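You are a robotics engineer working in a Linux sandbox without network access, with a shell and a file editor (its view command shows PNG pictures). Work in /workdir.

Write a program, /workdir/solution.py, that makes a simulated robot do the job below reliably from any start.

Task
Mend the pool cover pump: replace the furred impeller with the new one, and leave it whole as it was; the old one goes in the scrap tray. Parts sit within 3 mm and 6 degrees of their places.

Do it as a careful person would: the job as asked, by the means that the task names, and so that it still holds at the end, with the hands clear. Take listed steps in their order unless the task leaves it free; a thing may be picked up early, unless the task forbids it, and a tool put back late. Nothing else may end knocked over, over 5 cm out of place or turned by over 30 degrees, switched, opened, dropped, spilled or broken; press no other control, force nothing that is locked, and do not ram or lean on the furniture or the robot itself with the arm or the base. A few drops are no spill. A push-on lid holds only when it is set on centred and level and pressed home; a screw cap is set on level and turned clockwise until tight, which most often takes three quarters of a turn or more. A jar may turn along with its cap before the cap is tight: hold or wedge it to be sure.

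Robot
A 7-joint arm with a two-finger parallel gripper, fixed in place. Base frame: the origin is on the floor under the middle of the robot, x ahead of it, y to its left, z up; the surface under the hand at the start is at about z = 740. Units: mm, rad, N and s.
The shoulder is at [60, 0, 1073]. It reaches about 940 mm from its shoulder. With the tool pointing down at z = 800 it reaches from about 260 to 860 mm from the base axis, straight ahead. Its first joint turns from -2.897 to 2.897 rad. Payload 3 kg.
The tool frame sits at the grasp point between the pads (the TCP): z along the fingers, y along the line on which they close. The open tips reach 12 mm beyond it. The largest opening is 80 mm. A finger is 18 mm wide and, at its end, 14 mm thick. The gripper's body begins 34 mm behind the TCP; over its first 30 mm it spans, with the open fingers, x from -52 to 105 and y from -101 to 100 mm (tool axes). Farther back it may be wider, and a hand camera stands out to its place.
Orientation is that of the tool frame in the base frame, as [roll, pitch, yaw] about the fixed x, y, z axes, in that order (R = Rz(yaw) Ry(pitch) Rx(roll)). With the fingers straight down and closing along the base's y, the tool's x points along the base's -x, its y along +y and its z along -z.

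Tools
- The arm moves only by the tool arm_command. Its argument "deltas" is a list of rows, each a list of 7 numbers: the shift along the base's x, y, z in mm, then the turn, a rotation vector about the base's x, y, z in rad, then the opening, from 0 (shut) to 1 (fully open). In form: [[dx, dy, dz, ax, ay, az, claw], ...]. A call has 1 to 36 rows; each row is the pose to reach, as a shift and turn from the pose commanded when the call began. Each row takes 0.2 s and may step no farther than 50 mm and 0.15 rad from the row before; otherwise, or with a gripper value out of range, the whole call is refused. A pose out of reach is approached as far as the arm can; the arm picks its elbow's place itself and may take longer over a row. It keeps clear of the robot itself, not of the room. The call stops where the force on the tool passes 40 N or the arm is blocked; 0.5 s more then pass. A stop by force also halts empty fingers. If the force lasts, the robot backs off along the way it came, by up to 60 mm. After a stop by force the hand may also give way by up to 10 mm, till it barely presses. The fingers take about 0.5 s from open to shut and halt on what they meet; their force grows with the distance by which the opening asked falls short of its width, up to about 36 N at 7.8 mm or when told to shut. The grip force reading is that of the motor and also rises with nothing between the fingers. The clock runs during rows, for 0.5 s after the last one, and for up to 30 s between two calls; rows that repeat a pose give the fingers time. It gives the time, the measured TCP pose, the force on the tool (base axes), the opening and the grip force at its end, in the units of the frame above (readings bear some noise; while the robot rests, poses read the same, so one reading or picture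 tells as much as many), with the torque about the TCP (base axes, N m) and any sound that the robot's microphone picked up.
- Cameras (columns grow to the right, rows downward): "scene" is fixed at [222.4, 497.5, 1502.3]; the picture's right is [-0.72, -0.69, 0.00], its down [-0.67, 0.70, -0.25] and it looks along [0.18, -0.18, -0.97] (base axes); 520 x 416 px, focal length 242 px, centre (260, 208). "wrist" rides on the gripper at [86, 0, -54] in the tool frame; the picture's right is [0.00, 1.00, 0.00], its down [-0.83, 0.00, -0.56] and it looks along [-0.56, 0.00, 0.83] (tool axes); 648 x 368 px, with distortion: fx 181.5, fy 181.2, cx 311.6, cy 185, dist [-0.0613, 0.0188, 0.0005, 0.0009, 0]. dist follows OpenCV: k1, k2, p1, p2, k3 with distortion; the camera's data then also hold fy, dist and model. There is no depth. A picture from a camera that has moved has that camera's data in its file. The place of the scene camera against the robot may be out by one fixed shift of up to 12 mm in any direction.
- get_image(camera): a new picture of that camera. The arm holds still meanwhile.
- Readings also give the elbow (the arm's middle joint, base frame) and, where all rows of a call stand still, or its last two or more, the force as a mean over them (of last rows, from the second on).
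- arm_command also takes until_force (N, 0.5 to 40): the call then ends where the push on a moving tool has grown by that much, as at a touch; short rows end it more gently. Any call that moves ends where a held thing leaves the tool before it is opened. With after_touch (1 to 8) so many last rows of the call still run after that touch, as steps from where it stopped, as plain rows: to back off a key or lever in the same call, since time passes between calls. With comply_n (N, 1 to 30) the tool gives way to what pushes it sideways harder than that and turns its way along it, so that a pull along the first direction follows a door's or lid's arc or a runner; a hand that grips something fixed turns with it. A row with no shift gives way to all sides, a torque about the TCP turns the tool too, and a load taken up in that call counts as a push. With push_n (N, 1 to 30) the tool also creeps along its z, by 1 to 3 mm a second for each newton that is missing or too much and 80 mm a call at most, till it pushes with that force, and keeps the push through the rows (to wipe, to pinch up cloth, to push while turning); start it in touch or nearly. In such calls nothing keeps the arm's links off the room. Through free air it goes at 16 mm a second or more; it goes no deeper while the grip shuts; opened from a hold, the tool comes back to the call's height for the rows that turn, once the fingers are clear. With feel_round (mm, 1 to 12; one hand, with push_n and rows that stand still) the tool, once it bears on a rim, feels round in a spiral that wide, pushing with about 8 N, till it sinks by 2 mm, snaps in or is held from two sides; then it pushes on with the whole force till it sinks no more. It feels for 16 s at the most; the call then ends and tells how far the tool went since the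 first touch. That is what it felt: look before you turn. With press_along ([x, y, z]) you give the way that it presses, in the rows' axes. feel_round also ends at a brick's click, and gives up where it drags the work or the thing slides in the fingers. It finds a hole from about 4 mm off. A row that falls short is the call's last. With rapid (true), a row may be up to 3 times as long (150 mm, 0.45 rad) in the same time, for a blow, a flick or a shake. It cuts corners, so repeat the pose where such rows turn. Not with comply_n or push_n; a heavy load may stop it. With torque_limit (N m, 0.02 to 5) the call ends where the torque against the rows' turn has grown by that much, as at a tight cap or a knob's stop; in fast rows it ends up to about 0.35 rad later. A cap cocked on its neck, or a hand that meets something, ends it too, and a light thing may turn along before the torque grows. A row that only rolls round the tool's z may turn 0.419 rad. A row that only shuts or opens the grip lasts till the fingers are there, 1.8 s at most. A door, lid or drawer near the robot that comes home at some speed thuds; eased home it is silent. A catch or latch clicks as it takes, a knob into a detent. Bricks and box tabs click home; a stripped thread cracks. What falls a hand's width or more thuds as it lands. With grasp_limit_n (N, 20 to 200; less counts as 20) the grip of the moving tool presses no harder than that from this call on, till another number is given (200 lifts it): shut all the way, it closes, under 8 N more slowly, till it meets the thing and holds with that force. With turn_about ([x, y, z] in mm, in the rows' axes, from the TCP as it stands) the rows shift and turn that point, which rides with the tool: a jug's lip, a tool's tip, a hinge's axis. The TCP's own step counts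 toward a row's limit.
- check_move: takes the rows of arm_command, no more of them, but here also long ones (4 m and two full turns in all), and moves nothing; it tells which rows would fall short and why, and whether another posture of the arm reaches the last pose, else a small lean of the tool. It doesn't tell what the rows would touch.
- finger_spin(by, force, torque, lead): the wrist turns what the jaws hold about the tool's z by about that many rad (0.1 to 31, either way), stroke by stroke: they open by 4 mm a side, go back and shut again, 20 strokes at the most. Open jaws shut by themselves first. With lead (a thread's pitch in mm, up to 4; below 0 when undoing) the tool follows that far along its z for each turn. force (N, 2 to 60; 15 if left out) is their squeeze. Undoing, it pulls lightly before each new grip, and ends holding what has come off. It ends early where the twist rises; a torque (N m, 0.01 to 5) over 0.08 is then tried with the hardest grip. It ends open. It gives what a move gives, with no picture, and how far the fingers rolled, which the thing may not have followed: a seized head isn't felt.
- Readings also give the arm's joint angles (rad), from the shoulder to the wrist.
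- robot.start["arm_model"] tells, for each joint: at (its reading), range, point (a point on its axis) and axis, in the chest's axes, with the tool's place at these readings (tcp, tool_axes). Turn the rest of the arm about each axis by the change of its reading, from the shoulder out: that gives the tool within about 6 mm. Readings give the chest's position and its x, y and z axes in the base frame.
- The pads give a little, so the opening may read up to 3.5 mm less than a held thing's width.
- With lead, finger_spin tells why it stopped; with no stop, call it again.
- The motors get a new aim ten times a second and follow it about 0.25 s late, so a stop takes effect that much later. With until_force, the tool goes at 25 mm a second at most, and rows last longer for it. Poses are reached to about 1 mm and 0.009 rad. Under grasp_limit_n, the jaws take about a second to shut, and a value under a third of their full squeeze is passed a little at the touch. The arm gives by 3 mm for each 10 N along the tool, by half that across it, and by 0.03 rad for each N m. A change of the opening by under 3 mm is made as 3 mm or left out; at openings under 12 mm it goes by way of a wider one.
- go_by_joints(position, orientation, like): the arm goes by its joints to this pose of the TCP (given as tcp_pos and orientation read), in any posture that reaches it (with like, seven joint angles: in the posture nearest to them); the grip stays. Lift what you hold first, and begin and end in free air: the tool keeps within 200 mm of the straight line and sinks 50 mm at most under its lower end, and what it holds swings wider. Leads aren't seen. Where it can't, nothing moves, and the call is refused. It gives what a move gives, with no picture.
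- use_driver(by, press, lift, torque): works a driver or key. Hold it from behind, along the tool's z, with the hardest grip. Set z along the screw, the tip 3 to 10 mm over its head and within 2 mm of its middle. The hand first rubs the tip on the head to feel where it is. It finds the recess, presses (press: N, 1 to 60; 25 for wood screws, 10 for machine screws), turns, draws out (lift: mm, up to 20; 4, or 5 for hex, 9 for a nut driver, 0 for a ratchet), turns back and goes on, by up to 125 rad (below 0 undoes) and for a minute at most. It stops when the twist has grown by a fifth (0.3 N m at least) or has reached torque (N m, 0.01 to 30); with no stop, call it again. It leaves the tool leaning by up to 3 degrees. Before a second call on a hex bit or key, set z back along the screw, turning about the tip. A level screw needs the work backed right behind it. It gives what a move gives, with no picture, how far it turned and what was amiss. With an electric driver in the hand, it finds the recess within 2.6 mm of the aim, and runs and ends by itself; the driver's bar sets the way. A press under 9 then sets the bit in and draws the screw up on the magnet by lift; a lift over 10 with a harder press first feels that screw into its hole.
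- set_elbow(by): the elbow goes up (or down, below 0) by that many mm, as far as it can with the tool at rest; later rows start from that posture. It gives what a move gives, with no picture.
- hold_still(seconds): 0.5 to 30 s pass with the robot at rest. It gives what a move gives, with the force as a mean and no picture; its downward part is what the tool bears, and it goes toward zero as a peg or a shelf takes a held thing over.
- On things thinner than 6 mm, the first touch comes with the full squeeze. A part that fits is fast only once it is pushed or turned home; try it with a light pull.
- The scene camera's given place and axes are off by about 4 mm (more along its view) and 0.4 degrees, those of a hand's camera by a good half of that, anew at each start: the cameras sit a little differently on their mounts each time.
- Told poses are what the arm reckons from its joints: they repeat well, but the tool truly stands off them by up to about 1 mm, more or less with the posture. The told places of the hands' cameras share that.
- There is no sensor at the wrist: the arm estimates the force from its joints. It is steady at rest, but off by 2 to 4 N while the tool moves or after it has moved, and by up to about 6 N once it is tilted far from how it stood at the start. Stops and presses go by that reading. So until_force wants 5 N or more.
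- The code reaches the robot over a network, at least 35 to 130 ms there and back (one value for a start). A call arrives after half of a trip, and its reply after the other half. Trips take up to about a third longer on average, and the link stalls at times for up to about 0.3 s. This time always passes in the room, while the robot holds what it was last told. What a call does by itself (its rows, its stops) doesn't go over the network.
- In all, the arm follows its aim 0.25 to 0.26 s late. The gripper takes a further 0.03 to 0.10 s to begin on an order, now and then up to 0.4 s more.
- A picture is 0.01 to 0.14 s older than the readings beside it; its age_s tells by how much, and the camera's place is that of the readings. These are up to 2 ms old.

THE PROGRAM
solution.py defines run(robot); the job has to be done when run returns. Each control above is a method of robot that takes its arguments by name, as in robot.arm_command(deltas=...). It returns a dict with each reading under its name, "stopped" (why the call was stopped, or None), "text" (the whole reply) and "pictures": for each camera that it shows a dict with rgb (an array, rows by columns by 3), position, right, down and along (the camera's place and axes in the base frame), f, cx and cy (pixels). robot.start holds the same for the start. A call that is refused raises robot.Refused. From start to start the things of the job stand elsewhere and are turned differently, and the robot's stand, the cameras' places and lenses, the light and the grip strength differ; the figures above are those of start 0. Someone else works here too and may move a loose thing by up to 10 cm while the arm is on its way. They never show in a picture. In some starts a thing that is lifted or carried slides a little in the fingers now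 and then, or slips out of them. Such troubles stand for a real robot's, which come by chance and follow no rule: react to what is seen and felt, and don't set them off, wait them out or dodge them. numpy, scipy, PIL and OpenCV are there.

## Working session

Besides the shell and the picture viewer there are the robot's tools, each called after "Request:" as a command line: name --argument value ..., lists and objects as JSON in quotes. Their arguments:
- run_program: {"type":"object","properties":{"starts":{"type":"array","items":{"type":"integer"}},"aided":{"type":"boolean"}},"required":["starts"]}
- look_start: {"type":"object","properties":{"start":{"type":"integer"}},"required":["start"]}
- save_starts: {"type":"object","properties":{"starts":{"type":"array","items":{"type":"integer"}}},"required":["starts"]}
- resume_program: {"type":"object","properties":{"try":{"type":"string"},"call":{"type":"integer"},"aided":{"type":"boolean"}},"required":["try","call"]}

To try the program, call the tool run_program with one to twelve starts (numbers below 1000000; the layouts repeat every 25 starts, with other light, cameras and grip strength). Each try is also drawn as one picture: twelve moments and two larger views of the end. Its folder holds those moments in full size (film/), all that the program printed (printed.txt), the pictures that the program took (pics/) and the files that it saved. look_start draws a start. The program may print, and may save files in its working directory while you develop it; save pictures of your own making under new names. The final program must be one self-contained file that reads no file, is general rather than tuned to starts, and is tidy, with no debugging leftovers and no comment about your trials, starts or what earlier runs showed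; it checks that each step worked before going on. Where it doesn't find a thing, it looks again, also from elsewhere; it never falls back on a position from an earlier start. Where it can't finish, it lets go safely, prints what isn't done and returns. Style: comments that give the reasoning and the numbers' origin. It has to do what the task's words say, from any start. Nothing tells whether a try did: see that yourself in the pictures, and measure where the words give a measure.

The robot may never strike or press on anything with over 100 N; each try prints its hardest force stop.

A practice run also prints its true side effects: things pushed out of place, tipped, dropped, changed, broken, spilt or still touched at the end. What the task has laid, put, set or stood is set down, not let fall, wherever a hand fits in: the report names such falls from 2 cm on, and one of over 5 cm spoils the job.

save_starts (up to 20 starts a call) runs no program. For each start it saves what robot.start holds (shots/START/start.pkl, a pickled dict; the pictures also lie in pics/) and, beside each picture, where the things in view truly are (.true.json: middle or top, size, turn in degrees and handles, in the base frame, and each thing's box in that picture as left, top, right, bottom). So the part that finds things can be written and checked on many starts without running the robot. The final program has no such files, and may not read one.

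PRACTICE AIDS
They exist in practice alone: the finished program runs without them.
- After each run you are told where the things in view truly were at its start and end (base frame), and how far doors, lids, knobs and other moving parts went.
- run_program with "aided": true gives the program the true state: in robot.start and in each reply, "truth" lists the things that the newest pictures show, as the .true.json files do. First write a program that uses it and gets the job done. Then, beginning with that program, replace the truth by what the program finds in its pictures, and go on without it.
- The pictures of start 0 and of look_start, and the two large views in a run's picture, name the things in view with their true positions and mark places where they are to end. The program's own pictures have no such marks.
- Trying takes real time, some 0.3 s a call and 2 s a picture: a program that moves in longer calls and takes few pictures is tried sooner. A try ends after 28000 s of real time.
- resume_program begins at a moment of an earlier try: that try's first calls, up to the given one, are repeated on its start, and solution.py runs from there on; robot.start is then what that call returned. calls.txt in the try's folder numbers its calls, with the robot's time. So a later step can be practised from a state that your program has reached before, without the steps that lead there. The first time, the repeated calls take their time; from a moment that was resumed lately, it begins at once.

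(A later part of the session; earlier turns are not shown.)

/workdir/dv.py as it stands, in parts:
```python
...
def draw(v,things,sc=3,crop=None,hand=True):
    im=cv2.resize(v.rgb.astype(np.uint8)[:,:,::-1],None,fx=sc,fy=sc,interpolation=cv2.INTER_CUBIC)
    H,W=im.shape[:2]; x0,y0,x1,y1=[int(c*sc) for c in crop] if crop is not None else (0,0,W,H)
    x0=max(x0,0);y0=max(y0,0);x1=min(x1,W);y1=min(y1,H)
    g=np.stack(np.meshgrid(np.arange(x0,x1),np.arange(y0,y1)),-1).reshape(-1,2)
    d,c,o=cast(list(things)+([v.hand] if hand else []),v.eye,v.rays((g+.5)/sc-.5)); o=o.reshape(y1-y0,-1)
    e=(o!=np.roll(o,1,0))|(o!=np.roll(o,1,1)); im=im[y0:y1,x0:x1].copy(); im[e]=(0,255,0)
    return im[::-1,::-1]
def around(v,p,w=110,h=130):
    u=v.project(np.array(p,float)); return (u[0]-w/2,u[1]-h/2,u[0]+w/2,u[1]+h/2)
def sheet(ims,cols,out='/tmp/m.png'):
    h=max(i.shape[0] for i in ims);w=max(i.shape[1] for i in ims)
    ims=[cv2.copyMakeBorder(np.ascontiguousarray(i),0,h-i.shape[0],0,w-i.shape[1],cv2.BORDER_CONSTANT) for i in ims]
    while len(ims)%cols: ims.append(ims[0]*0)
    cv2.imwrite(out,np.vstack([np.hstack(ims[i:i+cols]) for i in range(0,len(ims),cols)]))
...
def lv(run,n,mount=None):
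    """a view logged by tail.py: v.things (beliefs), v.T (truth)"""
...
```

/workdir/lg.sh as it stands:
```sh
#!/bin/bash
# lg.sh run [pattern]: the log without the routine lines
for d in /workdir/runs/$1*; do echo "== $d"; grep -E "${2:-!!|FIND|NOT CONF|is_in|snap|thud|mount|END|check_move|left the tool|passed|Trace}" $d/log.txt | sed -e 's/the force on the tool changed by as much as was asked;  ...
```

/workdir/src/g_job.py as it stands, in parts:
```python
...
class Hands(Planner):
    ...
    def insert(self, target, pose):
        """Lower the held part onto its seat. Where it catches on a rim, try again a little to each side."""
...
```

Request:
run_program --starts '[16,17,19,21,22,23]' --aided true

```text
start 16: the program ran to its end; ended at 285 s after 125 calls; force stops 0; side effects: none; picture: runs/019_start16/film.png
truly, at the start (base frame, mm): pool cover pump middle [325.0, 596.0, 787.0], turned -72.0 degrees; new impeller middle [370.0, 453.0, 770.0], turned 89.0 degrees; filter foam middle [322.0, 604.0, 874.0], turned -72.0 degrees; pump chamber middle [322.0, 604.0, 858.0], turned -72.0 degrees; strainer cage middle [322.0, 604.0, 871.0], turned -72.0 degrees; scrap top [205.0, 785.0, 744.0], turned -45.0 degrees
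truly, at the end (base frame, mm): pool cover pump middle [325.0, 596.0, 787.0], turned -72.0 degrees; new impeller middle [370.0, 453.0, 770.0], turned 89.0 degrees; filter foam middle [651.0, 397.0, 785.0], turned -105.0 degrees; pump chamber middle [651.0, 397.0, 770.0], turned -105.0 degrees; strainer cage middle [481.0, 338.0, 773.0], turned -36.0 degrees; furred impeller middle [166.0, 813.0, 769.0], turned -174.0 degrees; scrap top [204.0, 786.0, 744.0], turned -45.0 degrees; scrap tray middle [204.0, 786.0, 752.0], turned -45.0 degrees
the fingers are empty; trying again
the fingers are empty; trying again
Stopped: I can't find the old impeller. Not done: put the old impeller in the tray; fit the new impeller; refit the chamber; refit the cage.

start 17: the program ran to its end; ended at 751 s after 558 calls; force stops 0; side effects: none; picture: runs/019_start17/film.png
truly, at the start (base frame, mm): pool cover pump middle [553.0, 597.0, 787.0], turned -30.0 degrees; new impeller middle [695.0, 438.0, 770.0], turned 37.0 degrees; strainer cage middle [545.0, 601.0, 871.0], turned -30.0 degrees; scrap top [346.0, 714.0, 744.0], turned -45.0 degrees
truly, at the end (base frame, mm): pool cover pump middle [553.0, 596.0, 787.0], turned -30.0 degrees; new impeller middle [545.0, 601.0, 825.0], turned 91.0 degrees; filter foam middle [448.0, 425.0, 767.0], turned -43.0 degrees; pump chamber middle [460.0, 438.0, 768.0], turned -42.0 degrees; strainer cage middle [247.0, 545.0, 782.0], turned -10.0 degrees; furred impeller middle [347.0, 714.0, 775.0], turned -22.0 degrees; scrap top [346.0, 714.0, 744.0], turned -45.0 degrees; impeller holder middle [643.0, 403.0, 756.0], turned -45.0 degrees; scrap tray middle [346.0, 714.0, 752.0], turned -45.0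 degrees; leaflet middle [729.0, 782.0, 873.0], turned -58.0 degrees
the fingers are empty; trying again
the chamber touched nothing; trying again
the chamber touched nothing; trying again
the chamber touched nothing; trying again
the chamber touched nothing; trying again
the arm didn't get there (out of reach); trying again
the chamber touched nothing; trying again
the chamber touched nothing; trying again
the arm didn't get there (out of reach); trying again
the chamber touched nothing; trying again
the chamber touched nothing; trying again
Stopped: it failed too often. Not done: refit the chamber; refit the cage.

start 19: the program ran to its end; ended at 460 s after 273 calls; force stops 0; side effects: none; picture: runs/019_start19/film.png
truly, at the start (base frame, mm): pool cover pump middle [457.0, 583.0, 787.0], turned -46.0 degrees; new impeller middle [617.0, 548.0, 770.0], turned -76.0 degrees; filter foam middle [451.0, 589.0, 874.0], turned -46.0 degrees; strainer cage middle [451.0, 590.0, 871.0], turned -46.0 degrees; scrap top [276.0, 714.0, 744.0], turned -45.0 degrees
truly, at the end (base frame, mm): pool cover pump middle [457.0, 583.0, 787.0], turned -46.0 degrees; filter foam middle [450.0, 591.0, 874.0], turned -47.0 degrees; pump chamber middle [451.0, 590.0, 858.0], turned -46.0 degrees; strainer cage middle [357.0, 373.0, 782.0], turned 49.0 degrees; furred impeller middle [277.0, 714.0, 775.0], turned -17.0 degrees; scrap top [276.0, 714.0, 744.0], turned -45.0 degrees; impeller holder middle [573.0, 403.0, 756.0], turned -45.0 degrees; scrap tray middle [276.0, 714.0, 752.0], turned -45.0 degrees
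the fingers are empty; trying again
the arm didn't get there (out of reach); trying again
the arm didn't get there (out of reach); trying again
the cage touched nothing; trying again
the arm didn't get there (stopped in row 1: the held thing left the tool; the commanded pose is now the measured one); trying again
the arm didn't get there (out of reach); trying again
the arm didn't get there (out of reach); trying again
the arm didn't get there (out of reach); trying again
the arm didn't get there (out of reach); trying again
the arm didn't get there (out of reach); trying again
the arm didn't get there (out of reach); trying again
the arm didn't get there (out of reach); trying again
the arm didn't get there (out of reach); trying again
the arm didn't get there (out of reach); trying again
the arm didn't get there (out of reach); trying again
the arm didn't get there (out of reach); trying again
the arm didn't get there (out of reach); trying again
the arm didn't get there (out of reach); trying again
the arm didn't get there (out of reach); trying again
the arm didn't get there (out of reach); trying again
the arm didn't get there (out of reach); trying again
the arm didn't get there (out of reach); trying again
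the arm didn't get there (out of reach); trying again
the arm didn't get there (out of reach); trying again
the arm didn't get there (out of reach); trying again
Stopped: it failed too often. Not done: refit the cage.

start 21: the program ran to its end; ended at 264 s after 156 calls; force stops 0; side effects: none; picture: runs/019_start21/film.png
truly, at the start (base frame, mm): pool cover pump middle [435.0, 548.0, 787.0], turned -14.0 degrees; new impeller middle [623.0, 528.0, 770.0], turned -31.0 degrees; filter foam middle [427.0, 551.0, 874.0], turned -14.0 degrees; pump chamber middle [427.0, 551.0, 858.0], turned -14.0 degrees; strainer cage middle [427.0, 551.0, 871.0], turned -14.0 degrees; scrap top [311.0, 750.0, 744.0], turned -45.0 degrees; impeller holder middle [608.0, 439.0, 756.0], turned -45.0 degrees
truly, at the end (base frame, mm): pool cover pump middle [435.0, 548.0, 787.0], turned -14.0 degrees; pump chamber middle [427.0, 551.0, 858.0], turned -19.0 degrees; strainer cage middle [427.0, 551.0, 871.0], turned -14.0 degrees; furred impeller middle [312.0, 749.0, 775.0], turned -18.0 degrees; scrap top [311.0, 750.0, 744.0], turned -45.0 degrees; impeller holder middle [608.0, 439.0, 756.0], turned -45.0 degrees; scrap tray middle [311.0, 750.0, 752.0], turned -45.0 degrees; leaflet middle [751.0, 663.0, 873.0], turned -40.0 degrees
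the fingers are empty; trying again
The pump is mended.

start 22: the program crashed; ended at 761 s after 498 calls; force stops 1, the hardest at 40 N; side effects: cp chamber is still touched; picture: runs/019_start22/film.png
truly, at the start (base frame, mm): pool cover pump middle [384.0, 592.0, 787.0], turned -100.0 degrees; new impeller middle [655.0, 463.0, 770.0], turned -57.0 degrees; filter foam middle [386.0, 601.0, 874.0], turned -100.0 degrees; pump chamber middle [386.0, 601.0, 858.0], turned -100.0 degrees; strainer cage middle [386.0, 601.0, 871.0], turned -100.0 degrees; scrap top [240.0, 750.0, 744.0], turned -45.0 degrees; impeller holder middle [537.0, 439.0, 756.0], turned -45.0 degrees
truly, at the end (base frame, mm): pool cover pump middle [384.0, 592.0, 787.0], turned -100.0 degrees; new impeller middle [386.0, 602.0, 825.0], turned -41.0 degrees; filter foam middle [190.0, 540.0, 766.0], turned -13.0 degrees; pump chamber middle [194.0, 557.0, 768.0], turned 57.0 degrees; strainer cage middle [355.0, 397.0, 782.0], turned -108.0 degrees; furred impeller middle [241.0, 749.0, 775.0], turned -14.0 degrees; scrap top [240.0, 750.0, 744.0], turned -45.0 degrees; scrap tray middle [240.0, 750.0, 752.0], turned -45.0 degrees; impeller holder middle [537.0, 439.0, 756.0], turned -45.0 degrees
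the fingers are empty; trying again
the fingers are empty; trying again
the chamber touched nothing; trying again
the chamber touched nothing; trying again
the chamber touched nothing; trying again
the chamber touched nothing; trying again
the chamber touched nothing; trying again
the chamber touched nothing; trying again
the chamber touched nothing; trying again
the chamber touched nothing; trying again
the chamber touched nothing; trying again
the chamber touched nothing; trying again
the chamber touched nothing; trying again
the arm didn't get there (out of reach); trying again
the chamber touched nothing; trying again
the chamber touched nothing; trying again
the chamber touched nothing; trying again
the chamber touched nothing; trying again
the chamber touched nothing; trying again
Stopped: it failed too often. Not done: refit the chamber; refit the cage.
Traceback (most recent call last):
  File "solution.py", line 1431, in run
    try: _run(_Rob(robot))
         ~~~~^^^^^^^^^^^^^
  File "solution.py", line 1362, in run
    job.recover()
    ~~~~~~~~~~~^^
  File "solution.py", line 1398, in g
    try: r=f(self,*a,**k)
           ~^^^^^^^^^^^^^
  File "solution.py", line 1283, in recover
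    return self.set_down(target, pose, self.arm.gap)
           ~~~~~~~~~~~~~^^^^^^^^^^^^^^^^^^^^^^^^^^^^
  File "solution.py", line 1398, in g
    try: r=f(self,*a,**k)
           ~^^^^^^^^^^^^^
  File "solution.py", line 1195, in set_down
    raise Mishap(f"the {name} touched nothing")
<run_path>.Mishap: the chamber touched nothing

start 23: the program ran to its end; ended at 380 s after 182 calls; force stops 1, the hardest at 40 N; side effects: cp cage on the floor; picture: runs/019_start23/film.png
truly, at the start (base frame, mm): pool cover pump middle [480.0, 654.0, 787.0], turned -95.0 degrees; new impeller middle [445.0, 479.0, 770.0], turned -83.0 degrees; strainer cage middle [481.0, 663.0, 871.0], turned -95.0 degrees; scrap top [276.0, 714.0, 744.0], turned -45.0 degrees
truly, at the end (base frame, mm): pool cover pump middle [480.0, 654.0, 787.0], turned -95.0 degrees; filter foam middle [482.0, 663.0, 874.0], turned 110.0 degrees; pump chamber middle [481.0, 663.0, 858.0], turned 156.0 degrees; strainer cage middle [136.0, -359.0, 39.0], turned 3.0 degrees; furred impeller middle [277.0, 713.0, 775.0], turned -77.0 degrees; scrap top [276.0, 714.0, 744.0], turned -45.0 degrees
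the fingers are empty; trying again
the fingers are empty; trying again
Stopped: I can't find the cage. Not done: refit the cage.
```

```bash
cd /workdir; grep -h "DROP\|left the tool" runs/019*/log.txt | cut -c1-190; ./lg.sh 019_start17 . 200 | sed -n '/DROP/,$p' | grep -v "keep pump" | sed -n '/HANDLE.*chamber pump/,$p' | head -24; ./lg.sh 019_start17 "move to" 330
```

```text
  81.8 DROP cage off pump [ 188.4 -207.9   40.9] vel [ 54.1 -62.8 -49.5] tilt 0 -> (array([ 159.4, -266. ,   33.4]), 90, 'went 65')
 158.2 DROP old impeller off pump [-95.1 146.2  44.3] vel [-53.3  81.3   0. ] tilt 1 -> (array([-155.3,  208.9,   29.5]), 112, 'went 87')
 104.6    #46 stopped in row 6: the held thing left the tool [] z 901.7 F [-1.1, 1.2, 1.0] gap 0.0
 104.6 DROP chamber off pump [ -39.7 -211.    35.9] vel [-17.1 -87.4   0. ] tilt 0 -> (array([ -47.6, -117.7,   27.5]), 90, 'went 94')
 422.9 DROP chamber off pump [ -64.4 -141.2   28.5] vel [ 0.  0. 10.] tilt 86 -> (array([ -84.6, -163.9,   27.7]), 90, 'went 30')
 615.5 DROP chamber off pump [ -63.7 -141.9   32.6] vel [ 0.  0. 10.] tilt 86 -> (array([ -81.6, -161.9,   27.7]), 90, 'went 27')
 708.6 DROP chamber off pump [ -65.7 -142.4   26.1] vel [ 0.  0. 20.] tilt 86 -> (array([ -86.6, -163.9,   27.7]), 90, 'went 30')
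  77.1 DROP cage off pump [-15.  -52.8 165.5] vel [-24.7 -88.7   0. ] tilt 0 -> (array([-124. , -225.3,   42.6]), 0, 'went 204')
 298.6    #169 stopped in row 1: the held thing left the tool [] z 823.9 F [-1.4, 1.7, -0.7] gap 28.6
 299.1 !! #169 travel Mishap("the arm didn't get there (stopped in row 1: the held thing left the tool; the commanded pose is now the measured one)")
 102.6 DROP chamber off pump [-110.9    2.7   66.4] vel [-39.5   1.1 -87.5] tilt 0 -> (array([-104.7,    2.9,   30.2]), 0, 'went 6')
 106.8    #46 stopped in row 6: the held thing left the tool [] z 907.4 F [2.3, -2.4, -0.1] gap 0.0
 144.8 DROP old impeller off pump [-52.3  53.3 104.2] vel [-51.7  53.2 -25. ] tilt 0 -> (array([-66.7,  53.1,  31. ]), 0, 'went 14')
 569.6 DROP chamber off pump [-185.7  -15.8   26.6] vel [ 0.  0. 20.] tilt 85 -> (array([-190.9,  -44. ,   28. ]), 90, 'went 29')
 595.9 DROP chamber off pump [-185.4  -15.8   29.2] vel [ 0.  0. 10.] tilt 86 -> (array([-191.9,  -42. ,   28. ]), 90, 'went 27')
 118.4 DROP chamber off pump [  61.9 -258.7   51.1] vel [ 19.9 -81.1   0. ] tilt 1 -> (array([  93.1, -253.4,   40.3]), 0, 'went 32')
 269.9 DROP cage off pump [ 117.2 -162.5   28.8] vel [-49.   68.2   0. ] tilt 1 -> (array([ -344. , -1022.2,  -701.1]), 141, 'went 976')
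 191.1 HANDLE #102 chamber pump 
 191.1  NO PLAN chamber p[517.  508.5 767.6] tilt89 yaw-128 ERR[0.5 0.9 0.2] true tilt 90 yaw -38.0
 191.1 HANDLE #102 cage table {'away_from': 'chamber'}
 191.1  plan cage [417.3 459.9 821. ] az0 l10 w 21 43 -> table 0.0 [247.5 544.5 821. ] az0 l10
 198.0  v26 keep cage p[416.9 459.7 740. ] tilt0 yaw-28 ERR[-0.1  0.7  0.5] true tilt 0 yaw -29.0
 198.0  plan cage [416.9 459.7 821. ] az0 l10 w 21 43 -> table 0.0 [247.5 544.5 821. ] az0 l10
 203.8  v27 keep cage p[417.3 460.1 740. ] tilt0 yaw-28 ERR[0.3 1.1 0.5] true tilt 0 yaw -29.0
 205.4  picked cage [14.1  0.1 80.6] gap 20.9
 210.7  v28 hold [14.3 -0.6 80.3] cage p[247.1 544.1 774.9] tilt0 yaw-9 ERR[0.3 0.  0.4] true tilt 1 yaw -10.0 gap 20.9
 213.5    #117 stopped in row 8: TOUCH [] z 821.5 F [0.0, -0.6, 1.5] gap 20.9
 218.3  v29 keep cage p[247.1 544.6 740. ] tilt0 yaw-9 ERR[ 0.1 -0.4  0.5] true tilt 0 yaw -10.0
 218.3 HANDLE #120 chamber pump 
 218.3  plan chamber [497.3 483.3 768.3] az4 l30 w 57 79 -> table 0.0 [470.2 342.9 772. ] az0 l-59
 223.0  v30 keep chamber p[517.3 508.3 766.2] tilt89 yaw-128 ERR[ 0.6  0.8 -1.3] true tilt 90 yaw -38.0
 223.0  plan chamber [497.4 483.3 761.7] az4 l10 w 57 79 -> table None [458.3 436.9 764.5] az0 l10
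 229.7  v31 keep chamber p[517.  509.3 764.1] tilt87 yaw-127 ERR[ 0.8  1.6 -2.3] true tilt 90 yaw -38.0
 231.3  picked chamber [-32.9   0.9   3.4] gap 56.0
 235.2  v32 hold [-32.1   0.4   2.7] chamber p[479.9 460.6 803.9] tilt87 yaw-131 ERR[ 0.2  1.1 -1.6] true tilt 90 yaw -42.0 gap 56.0
 238.0    #135 stopped in row 9: TOUCH [] z 761.8 F [-1.0, 1.2, 1.3] gap 56.0
 243.3  v33 keep chamber p[480.6 461.2 767.9] tilt92 yaw-132 ERR[ 0.3  0.2 -1.2] true tilt 90 yaw -42.0
 243.3 HANDLE #138 chamber pump 
 243.3  plan chamber [459.  437.7 761.7] az-0 l10 w 57 79 -> table None [458.3 436.9 763.9] az0 l10
 244.8  v34 keep chamber p[480.3 461.3 767.9] tilt91 yaw-132 ERR[ 0.   0.2 -0.9] true tilt 90 yaw -42.0
 244.8  plan chamber [458.7 437.7 762.1] az-0 l10 w 57 79 -> table None [458.3 436.9 764. ] az0 l10
== /workdir/runs/019_start17
 434.2    move to [460.7 438.  817.2] az1 l10 ended [459.5 437.4 810.6] az1 l10 [0.757, 0.515, 0.063, 2.171, -0.075, 0.284, 0.04] []
 627.1    move to [460.2 437.8 821.6] az0 l11 ended [459.6 436.2 810.9] az0 l10 [0.698, 0.515, 0.113, 2.173, -0.152, 0.288, 0.103] []
```

```bash
cd /workdir; ./lg.sh 019_start19 . 330 | sed -n '/DROP/,$p' | grep -v "keep pump" | head -36; ./lg.sh 019_start16 . 200 | sed -n '/DROP/,$p' | grep -v "keep pump" | grep -v "plan\|keep"
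```

```text
  77.1 DROP cage off pump [-15.  -52.8 165.5] vel [-24.7 -88.7   0. ] tilt 0 -> (array([-124. , -225.3,   42.6]), 0, 'went 204')
  80.7 !! #30 travel Mishap('the fingers are empty')
  92.3 FIND cage
 111.8  v14 keep cage p[325.4 365.9 805.2] tilt180 yaw11 ERR[ -0.2   0.9 -19.3] true tilt 0 yaw -108.0
 111.8 HANDLE #43 chamber table 
 111.8  plan chamber [450.  590.3 859.4] az0 l10 w 57 79 -> table 0.0 [724.8 321.7 772. ] az0 l10
 117.9  v15 keep chamber p[449.9 591.6 827.5] tilt0 yaw-46 ERR[-1.1  1.6 -0.5] true tilt 0 yaw -46.0
 117.9  plan chamber [449.9 591.6 859.5] az-0 l10 w 57 79 -> table 0.0 [724.8 321.7 772. ] az-0 l10
 123.5  v16 keep chamber p[449.6 591.1 827.5] tilt0 yaw-46 ERR[-1.4  1.1 -0.5] true tilt 0 yaw -46.0
 123.5    #52  ['heard: pop'] z 860.1 F [0.8, -0.9, 0.9] gap 57.3
 125.1  picked chamber [ 6.4  0.4 32. ] gap 57.3
 134.1  v17 hold [ 6.8  2.7 31.8] chamber p[722.7 322.7 775.5] tilt0 yaw-78 ERR[-1.3  2.6 -0.5] true tilt 0 yaw -77.0 gap 57.3
 136.9    #59 stopped in row 8: TOUCH [] z 772.0 F [-0.8, 0.3, 1.3] gap 57.3
 141.9  v18 keep chamber p[724.1 322.2 740. ] tilt0 yaw-78 ERR[-1.9  1.2 -0. ] true tilt 0 yaw -78.0
 141.9  plan old impeller [449.9 590.9 849.5] az-13 l10 w 41 63 -> tray 0 [275.8 714.8 798.3] az-0 l10
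 148.1  v19 keep old impeller p[450.1 590.6 794.2] tilt0 yaw-47 ERR[-0.9  0.6 -0.3] true tilt 0 yaw -47.0
 148.1  plan old impeller [450.1 590.6 849.7] az-13 l10 w 41 63 -> tray 0 [275.8 714.8 798.3] az-0 l10
 150.1 HANDLE #67 old impeller tray 
 150.1  plan old impeller [450.1 590.6 849.7] az-13 l10 w 41 63 -> tray 0 [275.8 714.8 798.3] az-0 l10
 151.7  v20 keep old impeller p[450.1 590.5 794.3] tilt0 yaw-46 ERR[-0.9  0.5 -0.2] true tilt 0 yaw -47.0
 151.7  plan old impeller [450.1 590.5 849.8] az-13 l10 w 41 63 -> tray 0 [275.8 714.8 798.3] az-0 l10
 157.8  v21 keep old impeller p[450.4 590.9 794.3] tilt0 yaw-46 ERR[-0.6  0.9 -0.2] true tilt 0 yaw -47.0
 160.1  picked old impeller [ 9.6  0.4 54.4] gap 40.3
 166.7  v22 hold [ 8.2  1.  56.4] old impeller p[274.7 717.8 777.9] tilt0 yaw-17 ERR[-0.2  2.7 -1.6] true tilt 1 yaw -17.0 gap 40.3
 166.7  v22 keep tray p[276.3 716.2 738.2] tilt0 yaw-45 ERR[ 0.3  2.2 -1.8] true tilt None yaw -45.0
 169.8    #83 stopped in row 9: TOUCH [] z 799.1 F [1.0, 0.0, 1.2] gap 40.3
 174.8  v23 keep old impeller p[277.3 715.1 742.2] tilt0 yaw-18 ERR[ 0.3  1.1 -2.3] true tilt 0 yaw -17.0
 174.8 HANDLE #86 new impeller pump 
 174.8  plan new impeller [615.4 549.  785. ] az29 l0 w 41 63 -> pump 0 [450.2 590.8 849. ] az-13 l-0
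 180.2  v24 keep new impeller p[616.1 548.5 740. ] tilt0 yaw-15 ERR[-0.9  0.5  0.5] true tilt 0 yaw -76.0
 180.2  plan new impeller [616.1 548.5 785. ] az30 l0 w 41 63 -> pump 0 [450.2 590.8 849. ] az-13 l-0
 185.9  v25 keep new impeller p[616.  548.3 740. ] tilt0 yaw-17 ERR[-1.   0.3  0.5] true tilt 0 yaw -76.0
 187.5  picked new impeller [ 0.1 -0.6 45.2] gap 41.0
 193.5  v26 hold [ 0.1  1.3 46.1] new impeller p[448.8 591.6 852.8] tilt1 yaw-48 ERR[-0.4  1.5 -0.7] true tilt 1 yaw -107.0 gap 41.0
 199.9  is_in True foot [0.6 0.5 9.4] F [-0.7, 1.3, 0.3]
 202.6  v27 keep new impeller p[449.8 591.  794.4] tilt0 yaw-49 ERR[-1.2  1.  -0.1] true tilt 0 yaw -109.0
  81.8 DROP cage off pump [ 188.4 -207.9   40.9] vel [ 54.1 -62.8 -49.5] tilt 0 -> (array([ 159.4, -266. ,   33.4]), 90, 'went 65')
  84.6 !! #31 travel Mishap('the fingers are empty')
  96.3 FIND cage
 104.7 HANDLE #40 chamber table 
 120.1  picked chamber [ 5.9  0.2 30.9] gap 57.2
 120.1    #51  ['heard: pop'] z 873.3 F [-0.3, 1.3, -1.4] gap 57.2
 128.9  v15 hold [ 5.5 -0.4 31.3] chamber p[650.5 396.4 777. ] tilt0 yaw-104 ERR[ 0.6 -0.5 -1. ] true tilt 0 yaw -105.0 gap 57.2
 131.7    #57 stopped in row 8: TOUCH [] z 771.2 F [-0.4, -0.6, 1.5] gap 57.2
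 146.0 HANDLE #66 old impeller tray 
 156.2  picked old impeller [10.2 -0.4 54.7] gap 40.3
 158.2 DROP old impeller off pump [-95.1 146.2  44.3] vel [-53.3  81.3   0. ] tilt 1 -> (array([-155.3,  208.9,   29.5]), 112, 'went 87')
 163.3 !! #81 travel Mishap('the fingers are empty')
 175.1 FIND old impeller
 276.9 !! #122 find Stuck("I can't find the old impeller")
 284.6 END cpu 52 pics 35
```

```bash
cd /workdir; ./lg.sh 019_start17 . 170 | grep -v "keep pump" | grep -m1 -B7 -A9 "touched nothing"; ./lg.sh 019_start19 . 300 | grep -v "keep pump" | sed -n '/HANDLE.*cage pump/,$p' | head -32
```

```text
 326.3 HANDLE #213 chamber pump 
 326.3  plan chamber [459.7 436.7 762.2] az-0 l10 w 57 79 -> table None [458.3 436.9 764. ] az0 l10
 327.9  v50 keep chamber p[481.3 460.2 767.9] tilt92 yaw-131 ERR[-0.   0.2 -0.9] true tilt 90 yaw -43.0
 327.9  plan chamber [459.6 436.7 762.1] az-0 l10 w 57 79 -> table None [458.3 436.9 764. ] az0 l10
 333.2  v51 keep chamber p[479.8 462.3 763.8] tilt87 yaw-128 ERR[-0.4  1.3 -2.4] true tilt 90 yaw -43.0
 335.6  picked chamber [-32.3   1.7   4.2] gap 56.0
 338.7  v52 hold [-31.6   1.    3.9] chamber p[479.4 461.  802.2] tilt86 yaw-129 ERR[ 0.3  0.  -1.7] true tilt 90 yaw -43.0 gap 56.0
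 343.9 !! #229 set_down Mishap('the chamber touched nothing')
 350.1  v53 hold [-31.7   1.    3.7] chamber p[478.6 462.  805.9] tilt86 yaw-128 ERR[-0.3  0.8 -2. ] true tilt 90 yaw -42.0 gap 56.0
 352.8    #236 stopped in row 10: TOUCH [] z 762.1 F [-0.2, -0.5, 2.1] gap 56.0
 358.3  v54 keep chamber p[480.4 460.3 767.9] tilt92 yaw-131 ERR[ 0.3  0.1 -1.2] true tilt 90 yaw -42.0
 358.3 HANDLE #239 chamber pump 
 358.3  plan chamber [458.9 436.6 761.7] az0 l10 w 57 79 -> table None [458.3 436.9 763.9] az0 l10
 359.8  v55 keep chamber p[480.5 460.4 767.8] tilt91 yaw-131 ERR[ 0.4  0.1 -1. ] true tilt 90 yaw -42.0
 359.8  plan chamber [459.1 436.6 762. ] az0 l10 w 57 79 -> table None [458.3 436.9 764. ] az0 l10
 365.2  v56 keep chamber p[482.3 459.4 763.4] tilt86 yaw-133 ERR[ 1.4  0.  -2.4] true tilt 90 yaw -42.0
 367.5  picked chamber [-32.1  -1.9   4.5] gap 56.0
 244.7 HANDLE #132 cage pump 
 244.7  plan cage [325.6 365.9 790.2] az131 l40 w 65 80.0 -> table 90 [422.9 398.2 772.5] az-43 l-50
 252.8  v32 keep cage p[325.4 366.2 804.7] tilt180 yaw-16 ERR[ -1.    1.2 -19.8] true tilt 0 yaw -108.0
 252.8    check_move would fall short: row 10, 11, 12, 13, 14, 15, 16, 17, 18 (row 10: joint 5, 6 at its end (1 is at the shoulder); short by 6.0 mm and 0.087 rad; another
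 252.8    check_move would fall short: row 11, 12, 13, 14, 15, 16, 17, 18 (row 11: joint 5, 6 at its end (1 is at the shoulder); short by 46.0 mm and 0.785 rad; another po
 252.8    check_move would fall short: row 10, 11, 12, 13, 14, 15, 16, 17, 18 (row 10: joint 5, 6 at its end (1 is at the shoulder); short by 11.0 mm and 0.209 rad; anothe
 252.8    check_move would fall short: row 10, 11, 12, 13, 14, 15, 16, 17, 18 (row 10: joint 5, 6 at its end (1 is at the shoulder); short by 17.0 mm and 0.087 rad; anothe
 252.8    check_move would fall short: row 11, 12, 13, 14, 15, 16, 17, 18 (row 11: joint 5, 6 at its end (1 is at the shoulder); short by 107.0 mm and 0.855 rad; another p
 252.8    check_move would fall short: row 11, 12, 13, 14, 15, 16, 17, 18 (row 11: joint 5, 6 at its end (1 is at the shoulder); short by 22.0 mm and 0.995 rad; another po
 252.8    check_move would fall short: row 11, 12, 13, 14, 15, 16, 17, 18 (row 11: joint 5, 6 at its end (1 is at the shoulder); short by 20.0 mm and 0.297 rad; another po
 252.8    check_move would fall short: row 11, 12, 13, 14, 15, 16, 17, 18 (row 11: joint 5, 6 at its end (1 is at the shoulder); short by 32.0 mm and 0.471 rad; another po
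 252.8    check_move would fall short: row 11, 12, 13, 14, 15, 16, 17, 18 (row 11: joint 5, 6 at its end (1 is at the shoulder); short by 21.0 mm and 0.314 rad; another po
 252.8    check_move would fall short: row 11, 12, 13, 14, 15, 16, 17, 18 (row 11: joint 5, 6 at its end (1 is at the shoulder); short by 34.0 mm and 0.524 rad; another po
 252.8  plan cage [325.2 366.2 789.7] az-62 l20 w 65 80.0 -> table 140 [407.2 409.2 799.9] az0 l-20
 268.5  v33 keep cage p[325.8 365.8 805.7] tilt179 yaw-32 ERR[  0.4   0.7 -18.8] true tilt 0 yaw -108.0
 271.3  picked cage [ -4.6   0.5 -14.2] gap 65.1
 275.7    move to [407.2 409.2 835.9] az0 l-20 ended [351.7 378.2 826.9] az-41 l8 [0.892, 0.578, 0.113, 1.911, 2.868, -0.569, -2.121] ['out of reach, approached as far as the arm can: row 8 (row 8: joint 5, 6 at its end (1 is at the shoulder); short by 8.0 mm and 0.087 rad)']
 275.7 !! #156 travel Mishap("the arm didn't get there (out of reach)")
 282.4    move to [399.4 399.1 845.9] az0 l10 ended [395.7 397.2 838.2] az-2 l10 [0.7, 0.621, 0.246, 1.796, 2.869, -0.572, -2.866] ['out of reach, approached as far as the arm can: row 8 (row 8: joint 5, 6 at its end (1 is at the shoulder); short by 8.0 mm and 0.035 rad)']
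 282.4 !! #159 travel Mishap("the arm didn't get there (out of reach)")
 288.2  v34 hold [ -7.1   1.3 -13.5] cage p[398.5 400.7 860.7] tilt172 yaw37 ERR[ -2.6  -0.6 -19.4] true tilt 9 yaw -50.0 gap 65.1
 293.5 !! #166 set_down Mishap('the cage touched nothing')
 298.6    #169 stopped in row 1: the held thing left the tool [] z 823.9 F [-1.4, 1.7, -0.7] gap 28.6
 299.1    move to [398.2 396.6 846.1] az0 l10 ended [398.1 395.1 823.9] az-1 l11 [0.574, 0.667, 0.428, 1.822, 2.627, -0.567, -2.681] []
 299.1 !! #169 travel Mishap("the arm didn't get there (stopped in row 1: the held thing left the tool; the commanded pose is now the measured one)")
 306.7 FIND cage
 308.7    move to [354.5 373.4 918.2] az-40 l0 ended [393.2 392.1 850.9] az-3 l11 [0.707, 0.576, 0.239, 1.833, 2.866, -0.571, -2.834] ['out of reach, approached as far as the arm can: row 2 (row 2: joint 5, 6 at its end (1 is at the shoulder); short by 6.0 mm and 0.052 rad)']
 308.7 !! #175 travel Mishap("the arm didn't get there (out of reach)")
 314.3 FIND cage
 316.4    move to [354.6 373.5 918. ] az-40 l0 ended [389.5 388.9 862.8] az-5 l12 [0.702, 0.538, 0.246, 1.862, 2.873, -0.571, -2.801] ['out of reach, approached as far as the arm can: row 2 (row 2: joint 5, 6 at its end (1 is at the shoulder); short by 5.0 mm and 0.052 rad)']
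 316.4 !! #180 travel Mishap("the arm didn't get there (out of reach)")
 322.0 FIND cage
```

```bash
cd /workdir; cat > /tmp/a.py <<'EOF'
import sys,json; sys.path.insert(0,'/workdir')
from dv import *
np.set_printoptions(suppress=True,precision=1)
ims=[]
for r,n,name in (('019_start19',13,'cage'),('019_start19',14,'cage'),('019_start16',25,'old impeller'),('019_start16',26,'old impeller')):
    v=lv(r,n); t=v.truth.get(name); print(t and t['centre'])
    ims.append(draw(v,[],3,around(v,t['centre'] if t else [166,813,769],130,110)))
sheet(ims,4)
EOF
export OMP_NUM_THREADS=1 OPENBLAS_NUM_THREADS=1; python /tmp/a.py
```

```text
[326.0, 365.0, 782.0]
[326.0, 365.0, 782.0]
[166.0, 813.0, 769.0]
[166.0, 813.0, 769.0]
```

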